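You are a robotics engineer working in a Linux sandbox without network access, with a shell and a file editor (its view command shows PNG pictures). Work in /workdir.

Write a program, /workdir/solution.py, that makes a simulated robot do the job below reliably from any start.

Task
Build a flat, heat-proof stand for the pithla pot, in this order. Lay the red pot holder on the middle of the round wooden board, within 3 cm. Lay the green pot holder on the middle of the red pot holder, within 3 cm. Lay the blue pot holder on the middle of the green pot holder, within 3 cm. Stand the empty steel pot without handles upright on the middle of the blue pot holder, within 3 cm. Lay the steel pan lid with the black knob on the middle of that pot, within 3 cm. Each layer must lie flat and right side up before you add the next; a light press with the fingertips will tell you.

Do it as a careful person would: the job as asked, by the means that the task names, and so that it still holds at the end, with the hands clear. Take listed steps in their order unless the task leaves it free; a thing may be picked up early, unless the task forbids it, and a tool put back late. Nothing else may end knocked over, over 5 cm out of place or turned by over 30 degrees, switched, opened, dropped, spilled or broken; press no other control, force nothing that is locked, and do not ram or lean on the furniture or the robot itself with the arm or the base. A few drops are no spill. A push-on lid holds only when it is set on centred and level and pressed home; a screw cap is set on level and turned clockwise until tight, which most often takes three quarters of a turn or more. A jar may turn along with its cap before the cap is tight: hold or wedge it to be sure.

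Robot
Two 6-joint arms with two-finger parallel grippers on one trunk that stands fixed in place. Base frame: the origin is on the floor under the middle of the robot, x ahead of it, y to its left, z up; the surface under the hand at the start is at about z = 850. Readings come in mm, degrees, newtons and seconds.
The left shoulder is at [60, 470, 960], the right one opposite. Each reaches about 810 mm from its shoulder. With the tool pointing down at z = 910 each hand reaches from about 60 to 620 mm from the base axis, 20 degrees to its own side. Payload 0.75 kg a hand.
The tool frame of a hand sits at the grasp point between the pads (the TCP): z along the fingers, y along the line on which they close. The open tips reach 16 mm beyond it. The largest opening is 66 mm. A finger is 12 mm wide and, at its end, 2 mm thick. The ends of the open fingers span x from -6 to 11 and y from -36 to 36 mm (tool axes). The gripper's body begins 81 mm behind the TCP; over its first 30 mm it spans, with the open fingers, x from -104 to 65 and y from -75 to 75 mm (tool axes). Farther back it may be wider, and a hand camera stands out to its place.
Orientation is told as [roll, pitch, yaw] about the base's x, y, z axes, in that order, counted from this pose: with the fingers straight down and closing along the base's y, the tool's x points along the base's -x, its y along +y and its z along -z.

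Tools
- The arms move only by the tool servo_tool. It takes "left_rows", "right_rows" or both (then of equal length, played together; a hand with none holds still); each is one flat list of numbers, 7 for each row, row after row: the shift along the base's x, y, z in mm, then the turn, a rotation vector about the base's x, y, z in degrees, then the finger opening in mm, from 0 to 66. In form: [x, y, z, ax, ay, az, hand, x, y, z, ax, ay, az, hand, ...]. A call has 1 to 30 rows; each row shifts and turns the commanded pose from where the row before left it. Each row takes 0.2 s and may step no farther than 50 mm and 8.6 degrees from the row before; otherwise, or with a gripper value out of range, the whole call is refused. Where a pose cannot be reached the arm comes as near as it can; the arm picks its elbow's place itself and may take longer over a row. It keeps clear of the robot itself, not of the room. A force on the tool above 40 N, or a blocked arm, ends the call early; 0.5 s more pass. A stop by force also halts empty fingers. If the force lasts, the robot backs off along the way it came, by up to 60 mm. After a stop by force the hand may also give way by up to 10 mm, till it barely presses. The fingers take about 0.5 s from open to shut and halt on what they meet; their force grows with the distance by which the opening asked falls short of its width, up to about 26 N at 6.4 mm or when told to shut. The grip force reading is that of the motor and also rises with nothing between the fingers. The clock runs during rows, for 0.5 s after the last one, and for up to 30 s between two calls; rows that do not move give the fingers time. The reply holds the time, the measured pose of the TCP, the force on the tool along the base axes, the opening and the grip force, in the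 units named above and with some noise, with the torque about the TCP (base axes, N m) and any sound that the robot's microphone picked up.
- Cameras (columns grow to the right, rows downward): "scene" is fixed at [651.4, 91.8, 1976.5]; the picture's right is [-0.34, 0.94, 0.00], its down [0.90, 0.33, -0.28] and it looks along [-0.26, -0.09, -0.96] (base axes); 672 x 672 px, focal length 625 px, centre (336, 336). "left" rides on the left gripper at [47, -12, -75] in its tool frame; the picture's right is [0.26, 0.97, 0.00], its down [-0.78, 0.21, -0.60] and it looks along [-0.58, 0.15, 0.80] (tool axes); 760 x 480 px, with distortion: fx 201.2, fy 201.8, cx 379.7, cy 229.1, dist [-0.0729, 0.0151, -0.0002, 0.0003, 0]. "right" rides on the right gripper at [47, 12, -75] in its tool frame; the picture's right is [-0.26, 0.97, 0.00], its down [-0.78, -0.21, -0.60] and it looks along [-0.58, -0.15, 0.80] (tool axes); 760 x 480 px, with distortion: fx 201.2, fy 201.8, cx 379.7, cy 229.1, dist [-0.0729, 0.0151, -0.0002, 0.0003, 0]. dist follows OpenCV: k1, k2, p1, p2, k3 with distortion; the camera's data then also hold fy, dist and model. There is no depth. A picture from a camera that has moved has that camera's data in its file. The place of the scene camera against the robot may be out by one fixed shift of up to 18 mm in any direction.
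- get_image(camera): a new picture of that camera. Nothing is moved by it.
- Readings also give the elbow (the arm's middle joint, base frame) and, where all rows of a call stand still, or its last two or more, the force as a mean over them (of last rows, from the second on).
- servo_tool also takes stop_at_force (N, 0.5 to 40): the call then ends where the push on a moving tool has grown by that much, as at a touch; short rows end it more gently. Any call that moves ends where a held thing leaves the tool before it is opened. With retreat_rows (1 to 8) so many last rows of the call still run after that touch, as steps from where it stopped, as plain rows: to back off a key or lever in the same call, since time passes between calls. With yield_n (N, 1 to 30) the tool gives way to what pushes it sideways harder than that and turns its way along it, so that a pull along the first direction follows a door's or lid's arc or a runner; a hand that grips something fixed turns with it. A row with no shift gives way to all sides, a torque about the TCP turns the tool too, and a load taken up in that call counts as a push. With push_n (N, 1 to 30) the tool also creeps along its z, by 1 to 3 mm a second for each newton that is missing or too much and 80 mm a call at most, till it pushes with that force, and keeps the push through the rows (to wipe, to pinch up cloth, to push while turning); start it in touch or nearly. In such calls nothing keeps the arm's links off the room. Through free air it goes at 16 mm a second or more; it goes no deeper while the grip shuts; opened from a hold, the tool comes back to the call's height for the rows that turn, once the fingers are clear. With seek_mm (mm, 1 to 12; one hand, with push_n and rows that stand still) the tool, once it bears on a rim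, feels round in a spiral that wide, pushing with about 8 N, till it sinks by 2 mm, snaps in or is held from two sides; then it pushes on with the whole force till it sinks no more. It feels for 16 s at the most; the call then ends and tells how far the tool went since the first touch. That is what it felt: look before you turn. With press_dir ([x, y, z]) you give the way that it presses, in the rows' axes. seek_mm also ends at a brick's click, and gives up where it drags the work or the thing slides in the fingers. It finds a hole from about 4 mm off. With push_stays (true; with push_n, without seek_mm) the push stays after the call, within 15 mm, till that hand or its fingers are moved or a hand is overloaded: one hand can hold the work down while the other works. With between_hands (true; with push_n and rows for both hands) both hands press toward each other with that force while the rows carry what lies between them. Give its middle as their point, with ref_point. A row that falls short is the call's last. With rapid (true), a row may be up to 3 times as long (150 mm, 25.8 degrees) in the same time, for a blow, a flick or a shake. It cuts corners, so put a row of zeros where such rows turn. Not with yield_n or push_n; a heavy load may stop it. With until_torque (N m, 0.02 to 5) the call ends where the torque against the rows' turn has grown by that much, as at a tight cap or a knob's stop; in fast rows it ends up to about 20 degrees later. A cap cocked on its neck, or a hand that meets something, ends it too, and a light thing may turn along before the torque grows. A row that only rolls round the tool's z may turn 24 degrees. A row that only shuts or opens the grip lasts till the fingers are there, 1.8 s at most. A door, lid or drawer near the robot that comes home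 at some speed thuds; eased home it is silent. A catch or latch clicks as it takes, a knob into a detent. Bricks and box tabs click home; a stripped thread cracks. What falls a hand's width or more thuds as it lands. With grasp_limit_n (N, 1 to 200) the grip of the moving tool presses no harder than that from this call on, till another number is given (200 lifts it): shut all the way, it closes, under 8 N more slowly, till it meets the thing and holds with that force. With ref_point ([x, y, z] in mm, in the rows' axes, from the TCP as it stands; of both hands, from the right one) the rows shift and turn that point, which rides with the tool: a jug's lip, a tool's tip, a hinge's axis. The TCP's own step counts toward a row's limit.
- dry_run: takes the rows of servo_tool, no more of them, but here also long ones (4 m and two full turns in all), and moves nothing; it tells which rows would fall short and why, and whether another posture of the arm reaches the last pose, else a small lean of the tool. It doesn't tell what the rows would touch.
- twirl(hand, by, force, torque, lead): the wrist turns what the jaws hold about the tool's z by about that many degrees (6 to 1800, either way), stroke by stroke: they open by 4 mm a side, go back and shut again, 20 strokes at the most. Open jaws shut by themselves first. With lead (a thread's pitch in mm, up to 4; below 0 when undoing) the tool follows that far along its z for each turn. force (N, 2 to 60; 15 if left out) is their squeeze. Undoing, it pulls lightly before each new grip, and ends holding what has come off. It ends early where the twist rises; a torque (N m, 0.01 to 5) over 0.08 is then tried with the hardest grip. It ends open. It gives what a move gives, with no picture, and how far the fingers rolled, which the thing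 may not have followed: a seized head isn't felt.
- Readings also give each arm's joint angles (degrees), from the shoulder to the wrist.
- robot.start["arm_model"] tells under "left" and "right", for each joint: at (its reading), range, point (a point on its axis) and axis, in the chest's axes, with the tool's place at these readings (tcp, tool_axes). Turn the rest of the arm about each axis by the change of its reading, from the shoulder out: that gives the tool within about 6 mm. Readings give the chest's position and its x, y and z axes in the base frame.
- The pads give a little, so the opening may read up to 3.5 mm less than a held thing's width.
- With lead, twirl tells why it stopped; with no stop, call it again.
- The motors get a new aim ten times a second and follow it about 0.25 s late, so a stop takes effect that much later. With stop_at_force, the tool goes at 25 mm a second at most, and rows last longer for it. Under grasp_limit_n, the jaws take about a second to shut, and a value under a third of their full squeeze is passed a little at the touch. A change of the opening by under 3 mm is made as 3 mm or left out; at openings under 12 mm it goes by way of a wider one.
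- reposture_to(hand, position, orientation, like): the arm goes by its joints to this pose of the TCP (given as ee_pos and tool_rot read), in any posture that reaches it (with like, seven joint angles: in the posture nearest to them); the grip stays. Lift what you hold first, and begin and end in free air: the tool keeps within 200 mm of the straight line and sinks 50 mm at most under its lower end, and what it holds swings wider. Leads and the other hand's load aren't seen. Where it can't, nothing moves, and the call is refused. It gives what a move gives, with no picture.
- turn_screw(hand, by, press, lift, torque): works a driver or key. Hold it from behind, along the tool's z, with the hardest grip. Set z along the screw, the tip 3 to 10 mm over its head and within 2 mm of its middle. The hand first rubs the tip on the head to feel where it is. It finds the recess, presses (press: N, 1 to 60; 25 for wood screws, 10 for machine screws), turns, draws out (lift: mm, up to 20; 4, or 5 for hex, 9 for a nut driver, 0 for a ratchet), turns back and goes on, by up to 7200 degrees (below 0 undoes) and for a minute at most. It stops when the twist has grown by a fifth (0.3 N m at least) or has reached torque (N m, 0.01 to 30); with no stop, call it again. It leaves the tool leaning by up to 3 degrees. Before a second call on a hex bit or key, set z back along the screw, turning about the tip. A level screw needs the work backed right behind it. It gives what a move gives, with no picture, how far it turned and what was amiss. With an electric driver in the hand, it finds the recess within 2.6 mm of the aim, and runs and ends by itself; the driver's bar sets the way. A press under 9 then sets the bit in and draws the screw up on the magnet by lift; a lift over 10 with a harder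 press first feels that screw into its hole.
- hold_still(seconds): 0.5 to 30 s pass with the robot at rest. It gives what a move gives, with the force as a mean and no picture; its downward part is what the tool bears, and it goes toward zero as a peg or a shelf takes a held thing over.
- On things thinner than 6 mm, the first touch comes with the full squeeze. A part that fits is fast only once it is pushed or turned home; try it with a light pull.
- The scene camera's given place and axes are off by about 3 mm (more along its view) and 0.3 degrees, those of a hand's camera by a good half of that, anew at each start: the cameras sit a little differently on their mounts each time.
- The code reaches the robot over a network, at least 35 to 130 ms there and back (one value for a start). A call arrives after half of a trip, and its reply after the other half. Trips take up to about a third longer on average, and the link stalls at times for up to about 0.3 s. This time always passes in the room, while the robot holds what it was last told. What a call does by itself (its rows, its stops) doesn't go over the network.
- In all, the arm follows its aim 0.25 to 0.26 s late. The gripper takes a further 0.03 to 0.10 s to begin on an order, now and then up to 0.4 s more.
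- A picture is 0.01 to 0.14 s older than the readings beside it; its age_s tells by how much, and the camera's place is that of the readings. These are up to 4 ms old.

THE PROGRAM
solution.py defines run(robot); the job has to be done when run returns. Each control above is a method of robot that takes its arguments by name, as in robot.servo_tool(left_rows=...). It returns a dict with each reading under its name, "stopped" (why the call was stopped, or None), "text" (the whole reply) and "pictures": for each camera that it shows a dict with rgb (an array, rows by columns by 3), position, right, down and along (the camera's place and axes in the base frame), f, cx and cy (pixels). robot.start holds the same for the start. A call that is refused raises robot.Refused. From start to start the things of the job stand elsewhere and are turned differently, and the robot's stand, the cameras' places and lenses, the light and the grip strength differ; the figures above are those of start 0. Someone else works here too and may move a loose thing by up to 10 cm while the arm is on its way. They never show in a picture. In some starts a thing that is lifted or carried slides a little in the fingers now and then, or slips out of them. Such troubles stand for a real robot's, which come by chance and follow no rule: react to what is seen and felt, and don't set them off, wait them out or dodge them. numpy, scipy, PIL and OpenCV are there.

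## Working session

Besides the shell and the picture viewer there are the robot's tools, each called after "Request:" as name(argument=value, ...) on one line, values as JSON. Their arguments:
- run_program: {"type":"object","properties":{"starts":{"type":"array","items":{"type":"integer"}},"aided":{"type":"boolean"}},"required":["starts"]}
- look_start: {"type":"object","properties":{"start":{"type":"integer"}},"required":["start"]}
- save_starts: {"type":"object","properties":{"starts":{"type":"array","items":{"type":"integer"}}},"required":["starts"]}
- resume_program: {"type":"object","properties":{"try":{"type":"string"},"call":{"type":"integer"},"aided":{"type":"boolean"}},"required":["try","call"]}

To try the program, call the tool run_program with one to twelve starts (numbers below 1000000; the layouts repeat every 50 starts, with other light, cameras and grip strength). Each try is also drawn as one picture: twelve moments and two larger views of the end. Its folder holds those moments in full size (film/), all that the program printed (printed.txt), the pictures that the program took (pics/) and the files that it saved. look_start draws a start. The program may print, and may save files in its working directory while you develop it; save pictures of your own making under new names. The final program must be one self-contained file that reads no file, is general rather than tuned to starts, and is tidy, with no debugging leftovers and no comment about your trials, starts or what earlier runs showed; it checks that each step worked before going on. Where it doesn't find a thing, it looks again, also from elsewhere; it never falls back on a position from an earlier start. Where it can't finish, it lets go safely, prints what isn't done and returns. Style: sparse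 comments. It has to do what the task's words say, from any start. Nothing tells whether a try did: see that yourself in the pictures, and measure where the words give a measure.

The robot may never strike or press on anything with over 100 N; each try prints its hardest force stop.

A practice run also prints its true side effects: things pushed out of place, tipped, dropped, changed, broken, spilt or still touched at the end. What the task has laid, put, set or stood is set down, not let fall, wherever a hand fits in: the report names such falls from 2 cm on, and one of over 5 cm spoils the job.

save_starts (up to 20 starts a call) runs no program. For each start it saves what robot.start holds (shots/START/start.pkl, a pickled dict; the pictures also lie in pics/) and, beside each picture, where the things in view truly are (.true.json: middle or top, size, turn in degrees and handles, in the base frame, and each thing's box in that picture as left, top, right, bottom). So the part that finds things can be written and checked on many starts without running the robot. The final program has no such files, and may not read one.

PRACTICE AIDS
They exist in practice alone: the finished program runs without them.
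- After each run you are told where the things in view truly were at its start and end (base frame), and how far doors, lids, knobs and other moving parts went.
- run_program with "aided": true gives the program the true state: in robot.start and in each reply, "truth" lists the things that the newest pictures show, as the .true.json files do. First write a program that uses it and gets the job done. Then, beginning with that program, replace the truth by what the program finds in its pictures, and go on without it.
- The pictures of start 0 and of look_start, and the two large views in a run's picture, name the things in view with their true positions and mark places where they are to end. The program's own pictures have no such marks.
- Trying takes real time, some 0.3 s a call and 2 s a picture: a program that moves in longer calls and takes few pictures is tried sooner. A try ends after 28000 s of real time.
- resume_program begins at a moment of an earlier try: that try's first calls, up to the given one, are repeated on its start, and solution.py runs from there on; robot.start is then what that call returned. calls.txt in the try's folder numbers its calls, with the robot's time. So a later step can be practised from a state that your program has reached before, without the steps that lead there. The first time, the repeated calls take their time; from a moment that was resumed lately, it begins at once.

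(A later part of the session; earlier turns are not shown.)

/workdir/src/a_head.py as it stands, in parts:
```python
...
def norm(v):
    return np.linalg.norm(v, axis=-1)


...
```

```bash
cd /workdir && awk '/choose steel/{c++} c==1' runs/015_start22/log.txt | cut -c1-220 | head -75
```

```text
  => choose steel right cost 7 lean 20 camx 0.9 stack [353.2 125.9 991.5]
TAKE steel pot
  [213] r p [ 545.7 -224.7 1008.2] lead [ 2.5 -1.5 -0. ] [ 0.8 -2.  -0.3] op 56.1 f [-13.3  -5.5  -2.1] [ 549.9   77.2 -122.1] 
SIGHT steel pot
  [214] PIC 30 right truth [598.0, -130.0, 894.0] yaw -164.0 tilt 0 z [850.0, 938.0]
  => sight None bias [-2.4  6.2  2.6] twist [-5.2 -3.1  7. ]
  [215] r p [ 554.2 -208.6  977.6] lead [-3.3  1.8 -3.9] [ 0.9 -1.4 -0.7] op 56.1 f [2.4 0.6 6.6] [ 545.5   71.3 -122.2] 
  [216] r p [ 550.5 -204.8  972.8] lead [-5.4  1.4  0.9] [ 0.9 -1.6 -0.5] op 56.1 f [9.1 3.5 5.1] [ 543.7   70.9 -121.3] 
SIGHT steel pot
  [217] PIC 31 right truth [598.0, -130.0, 894.0] yaw -164.0 tilt 0 z [850.0, 938.0]
  => sight None bias [-4.7  7.6  2.2] twist [-5.1 -3.1  7. ]
  [218] r p [ 553.1 -202.2  958.4] lead [-4.2  3.1 -3.1] [ 0.6 -1.7 -0.2] op 56.1 f [5.  1.3 7. ] [ 541.1   68.6 -121.8] 
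SIGHT steel pot
  [219] PIC 32 right truth [598.0, -130.0, 894.0] yaw -164.0 tilt 0 z [850.0, 938.0]
  => sight None bias [-5.6  7.7  2. ] twist [-5.3 -3.2  7.1]
  [220] r p [ 556.8 -193.3  933.3] lead [-1.5  2.8 -4.4] [ 0.3 -1.3 -0.2] op 56.1 f [6.  1.4 6.1] [ 539.1   65.2 -122.2] 
  [221] r p [ 555.6 -193.5  927.2] lead [2.3 2.8 1.7] [ 0.5 -2.  -0.3] op 56.1 f [-23.4  -8.9  -3.7] [ 540.1   66.  -122.2] 
  [222] r p [ 557.3 -192.8  929.8] lead [4.5 2.1 3.9] [ 0.7 -2.4 -0.6] op 56.1 f [-8.1 -4.2  0.5] [ 541.9   66.3 -122.2] 
  [223] r p [ 558.3 -193.2  931. ] lead [3.5 2.5 2.7] [ 0.8 -2.2 -0.8] op 6.9 f [-6.1 -1.4  3. ] [ 542.8   66.6 -122.4] 
  [224] r p [ 558.9 -193.8  955.7] lead [ 2.9  3.1 13. ] [ 1.3 -3.  -0.6] op 6.7 f [-19.2  -8.   -9.4] [ 554.5   72.5 -120.4] 
MEASURE_HOLD
  [225] PIC 33 right truth [594.0, -128.0, 920.0] yaw -159.0 tilt 1 z [873.0, 966.0]
  => measure_hold hold [ -2.4 -69.   16. ] lean [-0.3 -1.6  0. ] pose [ 586.9 -124.   964.2] op 6.7
  [226] PIC 34 scene truth [594.0, -128.0, 920.0] yaw -159.0 tilt 1 z [873.0, 966.0]
CARRY
  [227] r p [ 438.7  -60.7 1006.7] lead [-2.3  4.2 29.7] [ 2.9 -4.2 -0.5] op 6.7 f [ -0.4  -0.4 -11.4] [567.5  82.  -98.2] 
  [228] r p [ 323.7   58.1 1057.5] lead [0.2 1.6 6.9] [ 1.7 -1.8 -0.5] op 6.7 f [ -8.1 -17.5  -7.4] [605.1  98.4 -79.5] 
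MEASURE_HOLD
  [229] PIC 35 right truth [358.0, 129.0, 1028.0] yaw -160.0 tilt 2 z [980.0, 1076.0]
  => measure_hold hold [ -2.6 -68.1  14.5] lean [ 1. -2.  0.] pose [ 349.4  127.3 1069.2] op 6.7
ALIGN
  [230] r p [ 326.4   59.5 1006.3] lead [0. 0. 0.] [0. 0. 0.] op 6.7 f [-16.6 -32.5 -13.6] [597.1  90.4 -80.2] stopped in row 3 (right hand): the force on the tool passed its limit at 40 N (the readings are from after th
TROUBLE align the right arm was stopped: stopped in row 3 (right hand): the force on the tool passed its limit at 40 N (the readings are from after the stop); the commanded pose is now the measured one
TROUBLE lay the right arm was stopped: stopped in row 3 (right hand): the force on the tool passed its limit at 40 N (the readings are from after the stop); the commanded pose is now the measured one
RECOVER
CARRY
  [231] r p [ 340.7   43.3 1001.6] lead [0. 0. 0.] [0. 0. 0.] op 6.7 f [-17.7 -31.  -14.1] [590.   87.5 -82.7] stopped in row 4 (right hand): the force on the tool passed its limit at 40 N (the readings are from after th
TROUBLE carry the right arm was stopped: stopped in row 4 (right hand): the force on the tool passed its limit at 40 N (the readings are from after the stop); the commanded pose is now the measured one
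TROUBLE recover the right arm was stopped: stopped in row 4 (right hand): the force on the tool passed its limit at 40 N (the readings are from after the stop); the commanded pose is now the measured one
RECOVER
CARRY
  [232] r p [ 359.4   27.  1003.2] lead [0. 0. 0.] [0. 0. 0.] op 6.7 f [-19.  -28.  -13.8] [586.8  86.7 -85.5] stopped in row 4 (right hand): the force on the tool passed its limit at 40 N (the readings are from after th
TROUBLE carry the right arm was stopped: stopped in row 4 (right hand): the force on the tool passed its limit at 40 N (the readings are from after the stop); the commanded pose is now the measured one
TROUBLE recover the right arm was stopped: stopped in row 4 (right hand): the force on the tool passed its limit at 40 N (the readings are from after the stop); the commanded pose is now the measured one
RECOVER
CARRY
  [233] r p [ 492.2 -108.1  991.9] lead [-1.1 -5.6 18.5] [ 0.9 -1.8  0.1] op 6.7 f [20.2 14.5  1.5] [ 566.9   80.4 -107.3] 
  [234] r p [ 562.4 -199.7  982.3] lead [ 2.7 -0.  -0.3] [-0.4 -0.5  0.3] op 6.3 f [-14.2  -6.1  -2.9] [ 562.1   76.4 -121.8] 
MEASURE_HOLD
  [235] PIC 36 right truth [599.0, -135.0, 942.0] yaw -157.0 tilt 1 z [897.0, 987.0]
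  => measure_hold hold [ -0.6 -66.4  19.1] lean [-1.3 -0.4  0. ] pose [ 590.2 -131.7  988.7] op 6.3
SET_DOWN
  [236] r p [ 568.1 -194.2  954.3] lead [-0.9  1.4 -6.1] [-0.6  0.1  0.3] op 6.3 f [5.3 2.5 4.5] [ 556.7   71.6 -123.2] 
  [237] r p [ 563.2 -192.   947. ] lead [0.4 0.6 1.2] [-0.4 -0.3  0.1] op 6.3 f [-5.3 -3.1 -1.5] [ 554.2   71.3 -123.1] 
  [238] r p [ 562.3 -191.8  946.9] lead [ 2.  -0.  -1.7] [-0.5 -0.5  0. ] op 6.3 f [1.9 1.2 2.7] [ 554.    71.4 -123.1] 
  [239] r p [ 562.9 -191.7  945.8] lead [ 1.4 -0.1 -3.6] [-0.7 -0.2  0.2] op 6.2 f [6.8 3.5 4.7] [ 553.1   70.8 -123.2] 
  [240] r p [ 563.7 -191.3  945.3] lead [ 0.6 -0.5 -6.1] [-0.8 -0.   0.3] op 6.2 f [5.3 2.4 4.6] [ 552.9   70.4 -123.2] 
  [241] r p [ 563.8 -191.5  942.3] lead [ 0.5 -0.3 -6.1] [-0.8 -0.   0.3] op 6.2 f [5.2 1.7 5. ] [ 552.    70.  -123.4] 
  [242] r p [ 563.3 -191.4  939.3] lead [ 1.3 -1.1 -6.1] [-0.8 -0.   0.2] op 6.2 f [5.1 0.9 4.9] [ 550.8   69.4 -123.6] 
  [243] r p [ 563.  -191.5  935.3] lead [ 2.2 -1.7 -5.1] [-0.7 -0.1  0. ] op 6.2 f [5.6 3.1 4.8] [ 549.8   69.  -124. ] 
  [244] r p [ 563.2 -191.4  934. ] lead [ 2.8 -2.5 -6.8] [-0.8  0.1  0. ] op 6.2 f [5.7 1.7 6.2] [ 548.9   68.5 -124.2] 
  [245] r p [ 563.9 -191.6  934.1] lead [ 2.7 -3.  -9.9] [-1.   0.2  0.1] op 6.2 f [-3.  -1.4  7.3] [ 549.    68.4 -124.3] 
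  [246] r p [ 564.9 -191.6  933.7] lead [  1.7  -3.  -12.5] [-1.3  0.4  0.1] op 6.2 f [11.9  4.4 14.4] [ 548.5   67.9 -124.6] 
  [247] r p [ 564.2 -192.   934.1] lead [ 2.4 -2.6 -2.4] [-1.2  0.1  0.1] op 6.2 f [-13.8  -5.7  -2.6] [ 549.1   68.4 -124.5] 
  [248] r p [ 564.1 -192.3  934.1] lead [0.1 0.3 0. ] [-0.4  0.1  0.1] op 6.2 f [15.9  5.8  6.9] [ 548.8   68.4 -124.5] 
LET_GO
  [249] r p [ 562.8 -191.2  933.8] lead [ 1.4 -0.8  0.3] [-0.6 -0.2  0. ] op 56.6 f [12.6  5.3  4.2] [ 548.5   68.5 -124.6] 
  [250] r p [ 553.3 -211.2  978.5] lead [ 0.6 -3.5 20.6] [ 0.2 -2.2  0.1] op 56.6 f [-2.8 -0.8 -9.1] [ 554.4   76.9 -123.4] 
SURVEY
  [251] r p [ 127.2 -250.9 1071. ] lead [-1.6 -6.8 -3. ] [ 1.8  1.2 -0.3] op 56.6 f [5.4 9.4 0.9] [395.1  96.3   2. ] 
  [252] PIC 37 scene truth [598.0, -125.0, 894.0] yaw -157.0 tilt 0 z [850.0, 938.0]
  => survey rou[362.1 128.5 861. ]0 red[368.2 131.9 878. ]178 gre[361.6 132.2 888.5]-126 blu[353.4 131.5 899. ]-92 ste[ 592.8 -119.6  938. ]-0 pan[586.4 349.1 851. ]2 off [  7.    9.4   8.2 346.9 468.7]
LAY steel pot
CHOOSE steel pot
```

```bash
cd /workdir && cat > dev/st5.py <<'EOF'
import re,glob,sys,numpy as np
rows=[]
for f in sorted(sum([glob.glob(f'/workdir/runs/{p}*/log.txt') for p in sys.argv[1:]],[])):
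    th='';prev={}
    for l in open(f):
        if l.startswith('LAY') or l.startswith('PRESS'): th=l.split()[1]
        m=re.match(r'\s+\[(\d+)\] ([lr]) p \[(.*?)\] lead \[(.*?)\] \[(.*?)\] op (\S+) f \[(.*?)\] \[(.*?)\](.*)',l)
        if not m: continue
        F=np.array(m[7].split(),float);P=np.array(m[8].split(),float);op=float(m[6])
        load={'steel':2,'pan':3}.get(th,1) if op<36 and abs(op-12)>0.8 else 0
        rows.append((P[0],np.linalg.norm(F),load,'force' in m[9],prev.get(m[2],P[0]),f.split('/')[-2],int(m[1]),m[2]))
        prev[m[2]]=P[0]
A=np.array([r[:5] for r in rows],float)
for load,name in enumerate(['empty','holder','pot','lid']):
    print(name)
    for lo,hi in ((0,500),(500,540),(540,555),(555,565),(565,575),(575,580),(580,585),(585,590),(590,595),(595,600),(600,620)):
        s=A[(A[:,2]==load)&(A[:,0]>=lo)&(A[:,0]<hi)]
        if len(s): print(f'  span {lo}-{hi} n {len(s):5d} median {np.median(s[:,1]):5.1f} p95 {np.percentile(s[:,1],95):5.1f} max {s[:,1].max():5.1f} stops {int(s[:,3].sum())}')
for r in rows:
    if r[3]: print(r)
EOF
python3 dev/st5.py 013 014 015
```

```text
empty
  span 0-500 n  3138 median   7.9 p95  18.2 max  24.9 stops 0
  span 500-540 n  1136 median   8.6 p95  21.5 max  26.8 stops 0
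  span 540-555 n   429 median  13.4 p95  26.5 max  30.5 stops 0
  span 555-565 n   236 median  16.7 p95  29.5 max  31.2 stops 0
  span 565-575 n   191 median  18.6 p95  31.4 max  33.7 stops 0
  span 575-580 n    44 median  27.7 p95  31.7 max  33.2 stops 0
  span 580-585 n    38 median  25.5 p95  34.8 max  36.1 stops 0
  span 585-590 n    25 median  30.7 p95  34.8 max  38.2 stops 0
  span 590-595 n    13 median  31.2 p95  35.1 max  35.5 stops 0
  span 595-600 n    11 median  30.2 p95  32.4 max  32.4 stops 0
  span 600-620 n    29 median  12.9 p95  31.8 max  33.3 stops 0
holder
  span 0-500 n  1086 median   7.8 p95  18.1 max  25.2 stops 0
  span 500-540 n   679 median  11.0 p95  22.9 max  27.8 stops 0
  span 540-555 n   253 median  17.9 p95  26.6 max  29.8 stops 0
  span 555-565 n   118 median  19.4 p95  29.9 max  31.7 stops 0
  span 565-575 n    53 median  16.9 p95  31.2 max  31.6 stops 0
  span 575-580 n    22 median  27.6 p95  33.9 max  34.0 stops 0
  span 580-585 n    12 median  29.8 p95  34.8 max  36.0 stops 0
  span 585-590 n     4 median  31.9 p95  36.0 max  36.4 stops 0
  span 595-600 n     2 median  26.6 p95  33.0 max  33.7 stops 0
pot
  span 0-500 n   498 median   6.2 p95  18.4 max  22.4 stops 0
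  span 500-540 n   204 median  10.3 p95  25.4 max  27.6 stops 0
  span 540-555 n   128 median  14.3 p95  27.8 max  30.4 stops 0
  span 555-565 n    88 median  21.2 p95  32.5 max  35.5 stops 0
  span 565-575 n    57 median  30.0 p95  36.2 max  37.4 stops 0
  span 575-580 n    26 median  32.9 p95  37.0 max  38.7 stops 0
  span 580-585 n    20 median  35.6 p95  38.6 max  39.4 stops 1
  span 585-590 n    21 median  31.8 p95  39.6 max  39.7 stops 3
  span 590-595 n    23 median  33.1 p95  39.9 max  40.3 stops 12
  span 595-600 n    12 median  35.9 p95  39.6 max  40.0 stops 7
  span 600-620 n    19 median  19.5 p95  31.6 max  33.4 stops 0
lid
  span 0-500 n   256 median  11.7 p95  20.3 max  23.2 stops 0
  span 500-540 n   247 median  13.0 p95  23.6 max  26.5 stops 0
  span 540-555 n    39 median  12.8 p95  25.5 max  27.8 stops 0
  span 555-565 n    11 median  11.7 p95  29.9 max  31.2 stops 0
  span 565-575 n     5 median  29.1 p95  31.5 max  31.7 stops 0
  span 575-580 n     6 median  32.4 p95  34.1 max  34.2 stops 0
  span 580-585 n     3 median  35.2 p95  35.7 max  35.7 stops 0
  span 585-590 n     5 median  29.9 p95  36.4 max  36.7 stops 0
  span 590-595 n     2 median  25.8 p95  30.4 max  31.0 stops 0
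(np.float64(590.7), np.float64(6.372597586541928), 2, True, np.float64(590.6), '015_start17', 260, 'r')
(np.float64(595.4), np.float64(11.013627921806691), 2, True, np.float64(595.7), '015_start17', 299, 'r')
(np.float64(598.2), np.float64(34.48274931034357), 2, True, np.float64(605.2), '015_start17', 335, 'r')
(np.float64(590.3), np.float64(9.978476837674176), 2, True, np.float64(590.9), '015_start17', 372, 'r')
(np.float64(594.9), np.float64(25.119315277292092), 2, True, np.float64(605.2), '015_start17', 408, 'r')
(np.float64(597.1), np.float64(38.94573147342337), 2, True, np.float64(605.1), '015_start22', 230, 'r')
(np.float64(590.0), np.float64(38.38098487532596), 2, True, np.float64(597.1), '015_start22', 231, 'r')
(np.float64(586.8), np.float64(36.543672502910816), 2, True, np.float64(590.0), '015_start22', 232, 'r')
(np.float64(596.5), np.float64(38.96909031527423), 2, True, np.float64(604.2), '015_start22', 271, 'r')
(np.float64(591.7), np.float64(38.242646351945886), 2, True, np.float64(596.5), '015_start22', 272, 'r')
(np.float64(588.1), np.float64(37.34246912029251), 2, True, np.float64(591.7), '015_start22', 273, 'r')
(np.float64(584.6), np.float64(36.679285707330784), 2, True, np.float64(588.1), '015_start22', 274, 'r')
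(np.float64(595.3), np.float64(27.855340601040943), 2, True, np.float64(604.7), '015_start22', 314, 'r')
(np.float64(592.7), np.float64(38.599740931773106), 2, True, np.float64(595.3), '015_start22', 315, 'r')
(np.float64(589.0), np.float64(38.692893404344936), 2, True, np.float64(592.7), '015_start22', 316, 'r')
(np.float64(592.6), np.float64(5.813776741499453), 2, True, np.float64(600.5), '015_start24', 243, 'r')
(np.float64(595.7), np.float64(33.15780451115544), 2, True, np.float64(596.5), '015_start24', 280, 'r')
(np.float64(595.8), np.float64(22.539964507514203), 2, True, np.float64(604.2), '015_start24', 318, 'r')
(np.float64(593.3), np.float64(8.515280382935138), 2, True, np.float64(593.7), '015_start24', 356, 'r')
(np.float64(593.6), np.float64(11.2120470923021), 2, True, np.float64(593.7), '015_start24', 393, 'r')
(np.float64(591.4), np.float64(36.07686239128896), 2, True, np.float64(593.8), '015_start24', 433, 'r')
(np.float64(594.0), np.float64(35.40197734590541), 2, True, np.float64(603.6), '015_start24', 470, 'r')
(np.float64(594.0), np.float64(32.79725598278002), 2, True, np.float64(594.5), '015_start24', 507, 'r')
```

```bash
cd /workdir && awk '/choose steel/{c++} c>=1' runs/015_start8/log.txt | awk '/choose pan/{exit} {print}' | cut -c1-200 | sed -n 1,260p
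```

```text
  => choose steel right cost 11 lean 30 camx 0.7 stack [418.6 125.4 991.5]
TAKE steel pot
  [254] r p [ 572.3 -257.4 1016.3] lead [1.6 2.2 0.2] [ 1.  -2.4 -0.4] op 56.4 f [-18.6  -6.2  -4. ] [ 520.5   59.4 -115.7] 
SIGHT steel pot
  [255] PIC 37 right truth [646.0, -166.0, 894.0] yaw -60.0 tilt 0 z [850.0, 938.0]
  => sight None bias [ 5.2 -0.5  3.9] twist [-2.2 -2.2  6.8]
  [256] r p [ 572.7 -235.1  982.1] lead [ 0.5  3.1 -7. ] [ 0.8 -1.2 -0.8] op 56.4 f [3.  0.5 7. ] [ 509.3   52.1 -113.2] 
  [257] r p [ 571.5 -233.8  973.6] lead [ 0.5  2.8 -5.6] [ 0.5 -1.2 -0.5] op 56.4 f [2.7 0.7 6. ] [ 508.4   52.  -112.3] 
SIGHT steel pot
  [258] PIC 38 right truth [646.0, -166.0, 894.0] yaw -60.0 tilt 0 z [850.0, 938.0]
  => sight None bias [ 4.2 -0.4  3.9] twist [-2.3 -2.3  6.8]
  [259] r p [ 575.9 -227.7  951.1] lead [ 4.6  3.8 -0. ] [ 0.7 -2.1 -0.3] op 56.4 f [-17.1  -8.6  -1.3] [ 510.3   50.8 -112.1] 
  [260] r p [ 578.6 -225.7  951.1] lead [ 5.9  2.7 -0. ] [ 0.7 -2.3 -0.7] op 56.4 f [-18.2  -7.9  -0.9] [ 511.6   50.4 -112.9] 
SIGHT steel pot
  [261] PIC 39 right truth [646.0, -166.0, 894.0] yaw -60.0 tilt 0 z [850.0, 938.0]
  => sight None bias [ 3.8 -0.4  3.6] twist [-2.3 -2.2  6.8]
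  [262] r p [ 589.8 -221.1  936.6] lead [ 4.9  5.6 -0.4] [ 0.9 -2.2 -0.6] op 56.4 f [-18.7  -7.2  -0.8] [ 517.7   49.2 -112.4] 
  [263] r p [ 589.9 -217.8  935.5] lead [3.8 5.1 0.7] [ 1.1 -2.2 -0.6] op 56.4 f [-17.7  -8.1  -0.8] [ 518.7   49.1 -111.9] 
  [264] r p [ 591.8 -217.1  936.4] lead [ 1.9  4.4 -0.2] [ 0.7 -1.9 -0.3] op 6.9 f [-10.8  -5.6   1.3] [ 519.2   48.7 -111.9] 
  [265] r p [ 590.6 -216.9  953.2] lead [ 3.1  4.2 18. ] [ 1.5 -3.6 -0.5] op 6.6 f [-10.9  -3.9  -8.2] [ 529.8   54.4 -110.4] 
  [266] r p [ 592.7 -216.7  958. ] lead [ 2.2  3.8 31.4] [ 2.1 -5.  -0.3] op 6.6 f [  0.3   0.7 -10.1] [ 531.9   54.8 -109.8] 
  [267] r p [ 593.  -215.8  971.8] lead [ 1.   2.5 31. ] [ 2.1 -5.  -0.2] op 6.6 f [14.6  5.9 -6.1] [ 531.6   54.5 -110. ] 
MEASURE_HOLD
  [268] PIC 40 right truth [646.0, -165.0, 928.0] yaw -60.0 tilt 2 z [881.0, 975.0]
  => measure_hold hold [  0.5 -58.8  38.4] lean [-1.9  1.1  0. ] pose [ 646.8 -167.   972.3] op 6.6
  [269] PIC 41 scene truth [646.0, -165.0, 928.0] yaw -60.0 tilt 2 z [881.0, 975.0]
CARRY
  [270] r p [ 479.9  -63.  1034.8] lead [-0.9  0.9 19.6] [ 2.4 -3.1 -0.4] op 6.6 f [ -6.3  -7.1 -11.4] [538.6  57.8 -94.1] 
  [271] r p [ 380.2   63.  1051.3] lead [-1.6  3.   5.7] [ 1.8 -2.  -0.6] op 6.6 f [-15.1 -26.  -13.1] [579.6  68.1 -83.3] 
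MEASURE_HOLD
  [272] PIC 42 right truth [415.0, 133.0, 1008.0] yaw -44.0 tilt 1 z [963.0, 1054.0]
  => measure_hold hold [  0.3 -59.   38.9] lean [ 0.7 -0.8  0. ] pose [ 419.1  124.  1055.5] op 6.6
ALIGN
  [273] r p [ 380.    64.8 1020.3] lead [-2.   2.6  1.9] [ 1.7 -1.6 -0.2] op 6.6 f [2.  2.8 3.7] [569.7  62.9 -82.6] 
  [274] PIC 43 scene truth [415.0, 134.0, 976.0] yaw -44.0 tilt 1 z [931.0, 1021.0]
  [275] r p [382.6  57.1 999.8] lead [ 0.3  0.  18.6] [ 3.2 -2.4 -0.3] op 6.6 f [10.5 20.2  3.4] [563.9  61.8 -84. ] 
  [276] r p [ 385.7   55.4 1002.6] lead [-0.5 -0.9 32.6] [ 4.3 -3.2 -0.4] op 6.6 f [16.1 27.1  1.8] [563.7  61.6 -84.6] 
  [277] r p [ 385.    55.  1014.6] lead [-0.6 -1.4 34.5] [ 4.4 -3.3 -0.6] op 6.6 f [ 6.2  9.5 -6.6] [563.6  61.5 -84.6] 
  [278] PIC 44 scene truth [420.0, 124.0, 971.0] yaw -44.0 tilt 1 z [925.0, 1016.0]
  => align bias [-1.3  9.2  3.6]
SET_DOWN
  [279] r p [ 384.9   54.3 1010.2] lead [-0.9 -0.9 30.9] [ 3.8 -3.4 -0.5] op 6.6 f [15.9 27.7  3.5] [559.1  59.3 -84.3] 
  [280] r p [ 385.3   54.8 1010.2] lead [-1.4 -1.1 27.9] [ 3.7 -3.2 -0.5] op 6.6 f [15.2 25.9  3.5] [559.   59.  -84.2] 
  [281] r p [ 385.2   54.6 1006.7] lead [-1.3 -0.9 28.4] [ 3.7 -3.2 -0.6] op 6.6 f [16.4 25.6  3.1] [557.5  58.3 -84.4] 
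  [282] r p [ 385.5   54.5 1004.3] lead [-1.8 -0.7 27.8] [ 3.6 -3.  -0.5] op 6.6 f [14.7 24.   2. ] [556.3  57.7 -84.4] 
  [283] r p [ 385.4   54.4 1001.6] lead [-2.2 -0.4 27.5] [ 3.6 -3.  -0.5] op 6.6 f [15.4 24.6  2.2] [555.1  57.2 -84.4] 
  [284] r p [385.3  54.4 998.8] lead [-2.4 -0.2 27.3] [ 3.6 -3.  -0.5] op 6.6 f [15.4 23.7  1.7] [554.   56.6 -84.3] 
  [285] r p [385.2  54.  994.9] lead [-2.6  0.5 28.2] [ 3.6 -3.  -0.5] op 6.6 f [16.4 24.9  1.2] [552.2  55.9 -84.4] 
  [286] r p [384.9  54.  992.9] lead [-2.6  0.9 27.2] [ 3.6 -3.  -0.4] op 6.6 f [15.3 23.5  1.8] [550.9  55.3 -84.2] 
  [287] r p [384.8  53.8 992.3] lead [-2.6  1.5 24.8] [ 3.3 -2.9 -0.3] op 6.6 f [16.1 23.8  3.2] [549.8  54.8 -84. ] 
  [288] r p [384.9  54.2 991.8] lead [-2.7  1.1 22.3] [ 3.1 -2.8 -0.4] op 6.6 f [14.5 22.4  3.7] [549.   54.2 -84.1] 
  [289] r p [384.8  54.1 991. ] lead [-2.6  1.2 20.1] [ 2.9 -2.6 -0.3] op 6.6 f [13.5 22.2  5. ] [547.5  53.5 -83.9] 
  [290] r p [384.6  53.  999.2] lead [-2.4  2.3 25.4] [ 3.3 -2.8 -0.3] op 6.6 f [ -4.3  -8.  -10.9] [551.3  55.7 -84. ] 
  [291] r p [383.4  49.7 995.4] lead [1.2 3.3 3.8] [ 1.8 -1.8 -0.5] op 6.6 f [-15.6 -21.8  -8.3] [555.2  59.  -85.1] 
LET_GO
  [292] r p [384.3  50.6 998.1] lead [0.3 2.4 1.1] [ 1.4 -1.6 -0.5] op 56.1 f [-2.  -3.2  2.1] [556.   59.  -85.1] 
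  [293] r p [ 368.3   20.4 1033.4] lead [-1.3 -2.5 24.1] [ 3.3 -2.7 -0.1] op 56.1 f [ 1.   1.8 -8.2] [554.8  67.8 -85.6] 
SURVEY
  [294] r p [ 124.  -257.4 1070.5] lead [-2.7 -1.8 -4.1] [-0.  -1.  -0.2] op 56.1 f [ 3.2 12.6  4.7] [386.5  94.9   2.1] 
  [295] PIC 45 scene truth [417.0, 116.0, 947.0] yaw -43.0 tilt 3 z [898.0, 996.0]
  => survey rou[416.9 121.7 861. ]0 red[422.1 125.  878. ]-168 gre[420.4 129.3 888.5]-119 blu[423.7 127.7 899. ]-155 ste[417.1 116.8 991.5]5 pan[640.6 345.  851. ]-0 off [  6.1   4.9   3.8  12.8 319.5
PRESS steel pot
  [296] l p [ 373.2  165.  1071.2] lead [ 2.5 -0.5 -6.3] [ 0.5 -1.2  0.5] op 65.7 f [-11.4   9.6  -5.5] [545.8 102.    1.7] 
SIGHT steel pot
  [297] PIC 46 left truth [417.0, 116.0, 947.0] yaw -43.0 tilt 3 z [898.0, 996.0]
  => sight None bias [ 10.4 -32.3  -8.5] twist [ 8.9  6.2 -1.8]
  [298] l p [ 364.2  189.9 1027.8] lead [-0.2  2.7  1.9] [-0.5 -1.7  0.3] op 65.7 f [ 12.9 -12.2   4.1] [477.5  81.    5.1] 
  [299] l p [ 361.6  193.5 1035.5] lead [-0.2  2.3  2.4] [-0.2 -1.8  0.1] op 65.7 f [ 12.7 -10.8   4.7] [474.6  80.7   5.6] 
  [300] l p [ 361.5  194.  1033.9] lead [-0.1  1.6  1.4] [-0.1 -1.7  0. ] op 65.7 f [ 13.1 -10.9   5.4] [473.   80.3   5.7] 
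  [301] l p [ 361.8  193.9 1032.3] lead [-0.4  1.2  0.4] [ 0.  -1.5  0. ] op 65.7 f [11.1 -8.9  5.4] [471.8  79.8   5.8] 
  [302] l p [ 361.7  193.7 1030.4] lead [-0.4  1.  -0.2] [ 0.1 -1.5  0. ] op 65.7 f [10.7 -8.5  4.9] [470.4  79.3   5.8] 
  [303] l p [ 361.8  193.7 1029. ] lead [-0.6  0.7 -1.4] [ 0.1 -1.5  0. ] op 65.7 f [10.3 -7.5  5.4] [469.7  79.    5.9] 
  [304] l p [ 361.8  193.6 1026.6] lead [-0.7  0.5 -1.6] [ 0.2 -1.3  0. ] op 65.7 f [10.  -7.4  5.7] [467.8  78.3   6. ] 
  [305] l p [ 362.6  193.3 1025.3] lead [-1.6  0.5 -2.9] [ 0.3 -1.2 -0.1] op 65.7 f [ 8.7 -5.4  6.1] [467.1  77.9   6. ] 
  [306] l p [ 361.7  193.9 1021.8] lead [-1.2 -0.2 -2. ] [ 0.2 -1.3 -0.1] op 65.7 f [ 8.8 -5.5  5.4] [464.8  77.4   6.1] 
  [307] l p [ 361.4  193.5 1019.4] lead [-1.  -0.2 -2.2] [ 0.3 -1.2 -0.2] op 65.7 f [ 9.6 -5.8  6.1] [463.2  76.8   6. ] 
  [308] l p [ 361.7  193.2 1018.1] lead [-1.2 -0.1 -3.4] [ 0.4 -1.1 -0.1] op 65.7 f [ 8.  -5.3  6. ] [462.2  76.4   6.2] 
  [309] l p [ 360.8  194.  1014.9] lead [-0.4 -0.9 -2.8] [ 0.3 -1.2 -0.2] op 65.7 f [ 9.4 -6.4  5.3] [460.   76.    6.2] 
  [310] l p [ 361.3  193.3 1014.5] lead [-0.5 -0.7 -5. ] [ 0.5 -1.  -0.2] op 65.7 f [ 7.7 -5.   6.2] [459.6  75.6   6.2] 
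  [311] l p [ 361.3  193.2 1011.9] lead [-0.5 -0.6 -5. ] [ 0.5 -0.9 -0.2] op 65.7 f [ 5.7 -4.2  6. ] [457.9  75.    6.3] 
  [312] l p [ 360.8  193.4 1009.2] lead [ 0.1 -0.8 -4.9] [ 0.5 -0.9 -0.1] op 65.7 f [ 6.9 -4.4  5.5] [456.1  74.5   6.5] 
  [313] l p [ 360.9  193.5 1007.8] lead [ 0.4 -1.1 -6.1] [ 0.5 -0.8 -0.1] op 65.7 f [ 5.7 -3.4  6.3] [455.   74.1   6.5] 
  [314] l p [ 361.8  192.6 1007.2] lead [-0.1 -0.4 -8. ] [ 0.7 -0.6 -0.1] op 65.7 f [ 3.5 -1.5  6.3] [454.8  73.7   6.6] 
  [315] l p [ 361.6  192.9 1005.2] lead [ 0.1 -0.7 -8.6] [ 0.8 -0.5 -0.2] op 65.7 f [ 3.4 -1.9  6.5] [453.1  73.1   6.6] 
  [316] l p [ 361.4  193.  1002.9] lead [ 0.2 -0.7 -8.9] [ 0.8 -0.5 -0.1] op 65.7 f [ 3.  -2.   6.1] [451.8  72.7   6.8] 
  [317] l p [ 361.6  192.6 1000.9] lead [ 0.1 -0.3 -9.5] [ 0.9 -0.4 -0.2] op 65.7 f [ 2.3 -1.3  6.9] [450.7  72.2   6.7] 
  [318] l p [361.5 192.5 998.2] lead [ 0.2  0.1 -9.4] [ 0.9 -0.4  0. ] op 65.7 f [ 2.3 -1.5  5.8] [449.1  71.7   7.1] 
  [319] l p [361.4 192.6 996. ] lead [ 0.3  0.3 -9.8] [ 0.9 -0.4 -0.1] op 65.7 f [ 2.1 -0.7  6.7] [447.7  71.2   7. ] 
  [320] l p [360.1 193.4 992.7] lead [ 1.7 -0.3 -9.1] [ 0.8 -0.5  0. ] op 65.7 f [ 2.9 -0.9  7. ] [445.4  70.8   7.2] 
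  [321] l p [361.3 192.5 990.5] lead [ 1.2  0.5 -9.4] [ 0.9 -0.4  0. ] op 65.7 f [ 1.  -1.9  6.6] [445.3  70.4   7.3] 
  [322] l p [361.6 192.4 988. ] lead [ 1.1  0.8 -9.5] [ 0.9 -0.4  0.1] op 65.7 f [-0.4 -0.2  5. ] [444.3  70.    7.5] 
  [323] l p [361.1 192.7 984.8] lead [ 1.6  0.9 -8.9] [ 0.9 -0.4  0.1] op 65.7 f [ 2.1 -1.9  6.6] [441.9  69.3   7.6] 
  [324] l p [ 359.2  191.5 1063.8] lead [2.4 1.6 2.2] [ 0.1 -1.2  0.4] op 65.7 f [-6.7  5.2 -8.8] [494.   87.3   5. ] 
  => press steel felt nan top 997
LAY steel pot
  [325] l p [ 111.5  279.4 1086.7] lead [-1.9  2.9 -8.2] [ 0.4 -1.3  0. ] op 65.7 f [ 5.6 -7.6  6.3] [368.5  93.3   8.6] 
CHOOSE steel pot
  => choose steel left cost 0 lean 12 camx 1.0 stack [418.6 125.4 991.5]
TAKE steel pot
  [326] l p [ 364.4  249.9 1069.3] lead [  3.    0.3 -10.8] [-1.4 -0.9  0.5] op 55.8 f [ 1.4 -1.3  6.4] [437.7  74.9 134.8] 
SIGHT steel pot
  [327] PIC 47 left truth [417.0, 116.0, 947.0] yaw -43.0 tilt 3 z [898.0, 996.0]
TROUBLE sight the steel pot has been moved
TROUBLE take the steel pot has been moved
TROUBLE lay the steel pot has been moved
RECOVER
LET_GO
  [328] l p [ 360.6  268.2 1142. ] lead [ 3.4  0.6 -5.3] [-1.3 -1.5  0.7] op 55.8 f [-11.6   3.9 -10.7] [488.9  91.7 132.4] 
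SURVEY
  [329] l p [ 111.3  280.2 1075.4] lead [-1.1  3.4 -6.8] [ 0.3 -1.2  0.3] op 55.8 f [ 5.  -8.2  5.8] [360.4  91.3   5. ] 
  [330] PIC 48 scene truth [417.0, 116.0, 947.0] yaw -43.0 tilt 3 z [898.0, 996.0]
  => survey rou[416.9 121.7 861. ]0 red[422.1 125.  878. ]-168 gre[420.4 129.3 888.5]-119 blu[423.7 127.7 899. ]-155 ste[417.1 116.8 991.5]-1 pan[640.6 345.  851. ]0 off [  6.1   4.9   3.8  12.8 319.4
PRESS steel pot
  [331] l p [ 358.2  193.5 1067.5] lead [ 4.1  0.9 -6.4] [ 0.5 -1.2  0.5] op 65.7 f [-10.5   8.3  -5.6] [495.8  88.1   3.1] 
SIGHT steel pot
  [332] PIC 49 left truth [417.0, 116.0, 947.0] yaw -43.0 tilt 3 z [898.0, 996.0]
TROUBLE sight the steel pot has been moved
  [333] l p [ 363.1  191.7 1034.5] lead [ 1.1  2.6 -9.7] [ 0.7 -0.5  0.2] op 65.7 f [ 2.1 -2.1  6.5] [474.9  80.2   6.5] 
  [334] l p [ 361.3  192.6 1028.2] lead [ 1.4  2.6 -6. ] [ 0.5 -0.8  0.2] op 65.7 f [ 4.5 -4.5  6.6] [470.9  79.4   6.6] 
  [335] l p [ 361.3  193.3 1024.8] lead [ 0.8  2.4 -5.2] [ 0.5 -1.   0.2] op 65.7 f [ 6.2 -5.7  5.4] [468.9  78.9   6.7] 
  [336] l p [ 360.6  193.8 1021.7] lead [ 0.9  2.  -4.6] [ 0.4 -1.   0.3] op 65.7 f [ 5.4 -5.9  6.3] [466.8  78.4   6.9] 
  [337] l p [ 360.5  193.9 1020. ] lead [ 0.7  1.7 -5.5] [ 0.5 -1.   0.2] op 65.7 f [ 5.6 -4.8  5.5] [465.4  78.    6.9] 
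  [338] l p [ 360.2  194.2 1017.3] lead [ 0.8  1.2 -5.4] [ 0.5 -1.   0.2] op 65.7 f [ 5.8 -5.5  6.9] [463.6  77.5   7. ] 
  [339] l p [ 360.3  194.1 1015.1] lead [ 0.7  0.9 -5.8] [ 0.5 -1.   0.2] op 65.7 f [ 5.8 -5.9  7.5] [462.5  77.1   7.1] 
  [340] l p [ 360.9  193.9 1013.9] lead [-0.   0.8 -7.2] [ 0.6 -0.7  0. ] op 65.7 f [ 4.2 -3.8  5.8] [461.4  76.5   7. ] 
  [341] l p [ 360.1  194.2 1010.7] lead [ 0.4  0.3 -6.6] [ 0.6 -0.9  0.1] op 65.7 f [ 4.6 -2.8  5.4] [459.6  76.1   7.1] 
  [342] l p [ 360.   194.7 1008.2] lead [ 0.5 -0.5 -6.6] [ 0.6 -0.7 -0.1] op 65.7 f [ 4.9 -3.3  5.7] [457.6  75.5   7.1] 
  [343] l p [ 360.6  194.1 1006.8] lead [-0.1 -0.6 -7.8] [ 0.7 -0.6 -0.1] op 65.7 f [ 4.5 -2.1  6.8] [456.9  75.    7.2] 
  [344] l p [ 360.6  193.8 1006.1] lead [-0.3 -0.6 -9.7] [ 0.8 -0.4 -0.2] op 65.7 f [ 3.3 -1.1  6.6] [456.   74.6   7.1] 
  [345] l p [ 360.5  193.5 1003.5] lead [-0.2 -0.3 -9.7] [ 0.8 -0.4 -0.1] op 65.7 f [ 3.3 -0.9  6.9] [454.8  74.2   7.3] 
  [346] l p [ 360.1  193.7 1000.4] lead [-0.  -0.5 -9.2] [ 0.8 -0.4 -0.1] op 65.7 f [ 1.5 -1.7  5.7] [452.8  73.6   7.4] 
  [347] l p [359.8 194.  998.3] lead [ 0.3 -0.9 -9.7] [ 0.8 -0.4 -0.1] op 65.7 f [ 2.9 -1.1  6.1] [451.3  73.2   7.4] 
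  [348] l p [360.6 193.5 995.2] lead [-0.4 -0.6 -9.1] [ 0.8 -0.4 -0.1] op 65.7 f [ 2.9 -1.7  6.6] [450.5  72.7   7.5] 
  [349] l p [360.1 193.4 993.3] lead [-0.1 -0.6 -9.8] [ 0.8 -0.4 -0.1] op 65.7 f [ 2.1 -0.3  7.7] [449.3  72.3   7.6] 
  [350] l p [360.6 193.2 991.1] lead [ -0.6  -0.3 -10.2] [ 0.8 -0.4 -0.1] op 65.7 f [ 3.  -1.3  6. ] [448.6  72.    7.6] 
  [351] l p [359.6 193.7 987.6] lead [ 0.1 -0.7 -9.3] [ 0.8 -0.4 -0.1] op 65.7 f [ 2.9 -0.2  6.2] [445.9  71.3   7.7] 
  [352] l p [359.7 193.1 985.2] lead [ 0.3 -0.2 -9.5] [ 0.8 -0.4 -0.1] op 65.7 f [ 3.4 -1.5  6.7] [445.1  70.9   7.8] 
  [353] l p [359.3 193.2 982.4] lead [ 0.9 -0.1 -9.3] [ 0.8 -0.5 -0.1] op 65.7 f [ 1.8 -1.   5.9] [443.7  70.4   7.8] 
  [354] l p [359.8 192.7 979.5] lead [ 0.8  0.5 -9. ] [ 0.8 -0.4  0. ] op 65.7 f [ 1.9 -1.4  6.8] [442.6  69.9   8. ] 
  [355] l p [ 359.6  192.8 1053.3] lead [0.5 0.7 7.9] [-0.3 -2.2  0.5] op 65.7 f [-3.5  1.  -8.3] [490.7  86.9   6.7] 
  => press steel felt nan top 997
LAY steel pot
  [356] l p [ 108.9  278.6 1081.2] lead [-0.8  4.1 -7.5] [ 0.3 -1.1 -0.1] op 65.7 f [ 5.1 -7.5  6. ] [364.   92.4   8.7] 
CHOOSE steel pot
  => choose steel left cost 0 lean 12 camx 0.0 stack [418.6 125.4 991.5]
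TAKE steel pot
  [357] l p [ 301.6  190.9 1068.8] lead [  1.8   0.  -11.7] [ 0.3 -1.4  0.6] op 55.8 f [ 1.5 -1.5  6.4] [430.   71.6  44.4] 
SIGHT steel pot
  [358] PIC 50 left truth [417.0, 116.0, 947.0] yaw -43.0 tilt 3 z [898.0, 996.0]
  => sight None bias [ -4.9 -31.9  -8.9] twist [9.1 0.1 2.2]
  [359] l p [ 322.6  187.3 1026.7] lead [ 5.2 -0.9 -5.2] [ 0.1 -1.9  0.4] op 55.8 f [-10.1   8.4  -3.9] [433.7  71.   48.6] 
  [360] l p [ 326.3  184.7 1032.8] lead [ 4.9  0.7 -4.9] [ 0.1 -1.9  0.3] op 55.8 f [-10.9   8.   -7.9] [439.3  71.6  48.7] 
SIGHT steel pot
  [361] PIC 51 left truth [417.0, 116.0, 947.0] yaw -43.0 tilt 3 z [898.0, 996.0]
TROUBLE sight the steel pot is not where it was
TROUBLE take the steel pot is not where it was
TROUBLE lay the steel pot is not where it was
RECOVER
LET_GO
  [362] l p [ 314.8  191.3 1098.4] lead [-1.1  0.9  2.8] [-0.9 -2.2  0.2] op 55.8 f [-1.8  3.2 -8.7] [483.6  88.3  46.8] 
SURVEY
  [363] l p [ 127.4  278.8 1085.3] lead [-2.5  3.1 -6.4] [ 0.1 -1.1 -0.1] op 55.8 f [ 6.6 -8.8  6.1] [384.   98.2  15. ] 
  [364] PIC 52 scene truth [417.0, 116.0, 947.0] yaw -43.0 tilt 3 z [898.0, 996.0]
  => survey rou[416.9 121.7 861. ]0 red[422.1 125.  878. ]-168 gre[420.4 129.3 888.5]-119 blu[423.7 127.7 899. ]-155 ste[417.1 116.7 991.5]3 pan[640.6 344.9 851. ]-1 off [  6.1   4.9   3.8  12.8 319.4
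PRESS steel pot
  [365] l p [ 372.6  191.7 1078. ] lead [ 4.3  0.9 -6.6] [ 0.5 -1.3  0.6] op 65.7 f [-8.2  5.5 -2.2] [528.4  98.9   8.8] 
SIGHT steel pot
  [366] PIC 53 left truth [417.0, 116.0, 947.0] yaw -43.0 tilt 3 z [898.0, 996.0]
TROUBLE sight the steel pot has been moved
  [367] l p [ 370.7  194.4 1021.2] lead [-0.9  1.4  4.2] [-0.5 -2.2  0.3] op 65.7 f [ 14.3 -10.7   4.9] [481.8  82.7   8.2] 
  [368] l p [ 367.2  195.  1032.6] lead [-2.5  1.2  3.7] [-0.2 -1.9 -0. ] op 65.7 f [13.5 -8.6  1.9] [480.   82.3   8.2] 
  [369] l p [ 366.1  194.8 1030.5] lead [-2.2  1.4  3.2] [-0.3 -2.   0.1] op 65.7 f [ 14.9 -10.2   5.1] [478.5  82.    8.2] 
  [370] l p [ 365.1  195.7 1027.5] lead [-1.5  0.5  3.6] [-0.4 -2.2  0. ] op 65.7 f [ 15.1 -11.    5.1] [476.3  81.6   8.2] 
  [371] l p [ 365.4  195.4 1026.4] lead [-1.6  0.4  2.1] [-0.2 -1.9 -0.1] op 65.7 f [12.3 -8.8  5.1] [475.1  81.    8.2] 
  [372] l p [ 365.8  194.9 1024.9] lead [-1.9  0.6  1. ] [-0.1 -1.7 -0.2] op 65.7 f [12.7 -7.6  5.3] [474.1  80.5   8.2] 
  [373] l p [ 365.3  194.6 1023.7] lead [-1.5  0.9 -0.3] [-0.1 -1.7 -0.2] op 65.7 f [11.7 -7.8  5. ] [473.3  80.3   8.1] 
  [374] l p [ 364.6  194.9 1020.3] lead [-0.7  0.7  0.5] [-0.2 -1.8 -0.2] op 65.7 f [12.  -8.1  4.6] [471.1  79.7   8.2] 
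  [375] l p [ 365.3  194.5 1020. ] lead [-0.9  1.1 -1.8] [ 0.  -1.6 -0.1] op 65.7 f [ 9.3 -6.1  4.7] [470.8  79.4   8.4] 
  [376] l p [ 365.   194.7 1016.7] lead [-0.6  0.9 -1.1] [ 0.1 -1.5 -0.1] op 65.7 f [ 9.9 -7.2  5.5] [468.4  78.6   8.6] 
  [377] l p [ 365.   194.9 1014.9] lead [-0.3  0.8 -1.9] [ 0.1 -1.5 -0.1] op 65.7 f [ 8.8 -8.   5. ] [467.3  78.3   8.6] 
  [378] l p [ 364.8  194.8 1012.8] lead [ 0.1  0.8 -2.4] [ 0.2 -1.4  0. ] op 65.7 f [ 8.  -7.8  5.4] [465.8  77.8   8.8] 
  [379] l p [ 364.7  194.9 1010.5] lead [ 0.6  0.8 -2.6] [ 0.3 -1.4  0. ] op 65.7 f [ 8.2 -6.1  5.4] [464.2  77.3   8.9] 
  [380] l p [ 365.7  194.3 1010.3] lead [ 0.1  1.3 -5. ] [ 0.4 -1.1  0.1] op 65.7 f [ 6.2 -4.3  6.1] [464.2  77.    9.1] 
  [381] l p [ 365.4  194.6 1007.6] lead [ 0.4  1.  -4.9] [ 0.4 -1.1  0.1] op 65.7 f [ 5.  -5.7  5.5] [462.4  76.4   9.2] 
  [382] l p [ 365.2  194.8 1005.2] lead [ 0.6  1.  -5.1] [ 0.4 -1.1  0.1] op 65.7 f [ 5.2 -4.   6.2] [460.9  76.    9.3] 
  [383] l p [ 365.6  194.8 1003. ] lead [ 0.4  1.  -5.5] [ 0.5 -0.9 -0. ] op 65.7 f [ 4.5 -4.3  6. ] [459.4  75.4   9.4] 
  [384] l p [ 365.   195.1 1001.2] lead [ 1.   0.7 -6.3] [ 0.5 -0.9  0.1] op 65.7 f [ 4.1 -4.3  7.1] [457.9  75.    9.5] 
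  [385] l p [364.8 195.1 998.8] lead [ 1.5  0.6 -6.4] [ 0.6 -0.9  0.1] op 65.7 f [ 4.  -3.4  6. ] [456.2  74.4   9.6] 
  [386] l p [365.6 194.7 998.5] lead [ 1.   0.9 -8.7] [ 0.7 -0.7  0.1] op 65.7 f [ 2.7 -1.9  6.3] [456.2  74.2   9.7] 
  [387] l p [365.9 194.8 996.3] lead [ 0.7  0.8 -9.1] [ 0.8 -0.7  0.1] op 65.7 f [ 2.  -2.   6.1] [454.9  73.7   9.9] 
  [388] l p [365.6 195.2 993.4] lead [ 0.9  0.4 -8.8] [ 0.8 -0.6  0. ] op 65.7 f [ 2.  -1.9  6. ] [453.   73.1   9.9] 
  [389] l p [365.8 195.2 990.9] lead [ 0.7  0.2 -8.9] [ 0.8 -0.6 -0.1] op 65.7 f [ 1.9 -1.9  7. ] [451.8  72.7   9.9] 
  [390] l p [365.7 195.  988.9] lead [ 0.6  0.3 -9.5] [ 0.8 -0.6 -0.1] op 65.7 f [ 1.8 -0.7  6.6] [450.8  72.3   9.9] 
  [391] l p [366.1 194.7 986.2] lead [ 0.2  0.5 -9.4] [ 0.8 -0.6 -0.1] op 65.7 f [ 1.2 -1.6  6.6] [449.9  71.9  10. ] 
  [392] l p [365.9 195.2 984.2] lead [ 0.1  0.1 -9.9] [ 0.8 -0.6 -0.1] op 65.7 f [ 3.2 -1.   6.5] [448.6  71.5  10.1] 
  [393] l p [365.3 195.5 980.8] lead [ 0.5 -0.4 -9.1] [ 0.8 -0.6 -0.2] op 65.7 f [ 3.  -1.7  6.4] [446.3  70.8  10.2] 
  [394] l p [ 363.5  196.  1059.1] lead [ 2.1 -1.1  2.9] [ 0.2 -1.5  0.6] op 65.7 f [-7.2  4.5 -8. ] [496.9  89.1   8.1] 
  => press steel felt nan top 997
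LAY steel pot
  [395] l p [ 115.1  280.8 1082.1] lead [-1.5  3.3 -7.6] [ 0.3 -1.1  0.1] op 65.7 f [ 6.4 -8.1  5.5] [367.9  94.1  12. ] 
CHOOSE steel pot
  => choose steel left cost 0 lean 12 camx 0.9 stack [418.6 125.4 991.5]
TAKE steel pot
  [396] l p [ 351.4  262.3 1062. ] lead [  1.9   1.  -11. ] [-1.3 -1.2  0.5] op 55.8 f [ 0.9 -1.1  6.1] [417.5  73.6 126.9] 
SIGHT steel pot
  [397] PIC 54 left truth [417.0, 116.0, 947.0] yaw -43.0 tilt 3 z [898.0, 996.0]
  => sight None bias [ 21.5 -27.4  -3.5] twist [-3.5  2.6 -0.9]
  [398] l p [ 339.4  253.9 1012.2] lead [-0.5  0.7 -1.3] [-1.2 -2.6  0.1] op 55.8 f [12.4 -6.4  3.4] [387.6  63.4 114.9] 
  [399] l p [ 337.4  254.3 1018.9] lead [-0.9 -0.1  1.8] [-1.3 -2.4  0.4] op 55.8 f [ 7.6 -3.5 -1.6] [387.1  63.3 114.5] 
SIGHT steel pot
  [400] PIC 55 left truth [417.0, 116.0, 947.0] yaw -43.0 tilt 3 z [898.0, 996.0]
  => sight None bias [ 15.9 -31.2  -1.1] twist [-2.6  2.6 -1.7]
  [401] l p [ 337.1  261.1 1005.2] lead [ 0.5  2.4 -3.6] [-1.9 -2.2  0.4] op 55.8 f [ 8.4 -6.9  4.1] [375.2  60.8 115.4] 
SIGHT steel pot
  [402] PIC 56 left truth [417.0, 116.0, 947.0] yaw -43.0 tilt 3 z [898.0, 996.0]
TROUBLE sight the steel pot is not where it was
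TROUBLE take the steel pot is not where it was
TROUBLE lay the steel pot is not where it was
RECOVER
LET_GO
  [403] l p [ 327.6  276.2 1069.1] lead [2.7 3.4 3.3] [-1.7 -2.6  0.4] op 55.8 f [-0.3 -1.  -7.6] [416.6  76.9 115.2] 
SURVEY
  [404] l p [ 104.2  276.2 1077.7] lead [-0.1  5.  -6.6] [-0.1 -0.9  0.1] op 55.8 f [ 3.3 -8.4  4.2] [370.6  93.8  -5.6] 
  [405] PIC 57 scene truth [417.0, 116.0, 947.0] yaw -43.0 tilt 3 z [898.0, 996.0]
  => survey rou[416.9 121.7 861. ]0 red[422.1 125.  878. ]-168 gre[420.4 129.3 888.5]-119 blu[423.7 127.7 899. ]-155 ste[417.  116.8 991.5]2 pan[640.6 345.  851. ]1 off [  6.1   4.9   3.8  12.8 319.5]
PRESS steel pot
  [406] l p [ 351.3  192.  1069.4] lead [ 4.8 -0.1 -5.8] [ 0.4 -1.3  0.5] op 65.7 f [-10.9  10.1  -6.7] [502.2  91.6  -1.2] 
SIGHT steel pot
  [407] PIC 58 left truth [417.0, 116.0, 947.0] yaw -43.0 tilt 3 z [898.0, 996.0]
  => sight None bias [-4.2  1.6  2.3] twist [-1.5 -4.9 -3.3]
  [408] l p [ 378.9  160.5 1023.6] lead [ 2.  -1.4 -4.2] [ 0.7 -0.7  0. ] op 65.7 f [-13.6  13.7  -8.7] [529.4  94.7  -4.2] 
  [409] l p [ 378.2  159.5 1023.1] lead [ 1.3 -1.  -6.2] [ 0.7 -0.7  0. ] op 65.7 f [-4.7  5.8  0.6] [529.3  94.6  -4.3] 
  [410] l p [ 378.8  158.2 1022.4] lead [ 0.7  0.3 -8.1] [ 0.9 -0.4  0. ] op 65.7 f [ 2.8 -1.2  5.5] [529.3  94.2  -4.4] 
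  [411] l p [ 378.7  157.6 1020.1] lead [ 0.8  0.9 -8.4] [ 1.  -0.4  0. ] op 65.7 f [ 3.7 -1.9  6.4] [528.1  93.7  -4.5] 
  [412] l p [ 378.   158.4 1014.9] lead [ 0.2  0.9 -5.8] [ 0.8 -0.6  0. ] op 65.7 f [ 5.  -3.9  6.1] [525.6  93.   -4.5] 
  [413] l p [ 377.3  159.  1010.6] lead [-0.   0.7 -4.1] [ 0.7 -0.7  0. ] op 65.7 f [ 7.5 -5.5  7.1] [523.3  92.3  -4.5] 
  [414] l p [ 377.3  158.6 1009.4] lead [-0.6  1.2 -5.5] [ 0.7 -0.7  0. ] op 65.7 f [ 7.5 -6.7  7.9] [522.6  92.   -4.6] 
  [415] l p [ 377.1  158.1 1008.9] lead [-1.   2.  -7.6] [ 0.8 -0.5  0.1] op 65.7 f [ 12.2 -12.3  14.5] [522.   91.7  -4.5] 
  [416] l p [ 375.8  159.2 1009.4] lead [ 0.3  0.9 -1.6] [ 0.6 -0.8  0. ] op 65.7 f [-8.   8.4 -5.2] [521.9  92.1  -4.6] 
  [417] l p [ 374.1  157.  1059.3] lead [ 2.   2.2 -4.1] [ 0.7 -0.7  0. ] op 65.7 f [-14.5  14.6  -9.8] [548.9 102.6  -3.9] 
  => press steel felt 1008.9 top 992
SURVEY
  [418] l p [ 125.5  244.6 1073.4] lead [-1.3  3.8 -5.7] [-0.1 -1.3 -0.1] op 65.7 f [  4.5 -11.8   5.8] [402.5  97.3  -2.2] 
  [419] PIC 59 scene truth [417.0, 116.0, 947.0] yaw -44.0 tilt 3 z [898.0, 996.0]
  => survey rou[416.9 121.7 861. ]0 red[422.1 125.  878. ]-168 gre[420.4 129.3 888.5]-119 blu[423.7 127.7 899. ]-155 ste[417.1 116.4 991.5]2 pan[640.5 345.  851. ]1 off [  6.1   4.9   3.8  13.1 319.7]
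LAY pan lid
CHOOSE pan lid
```

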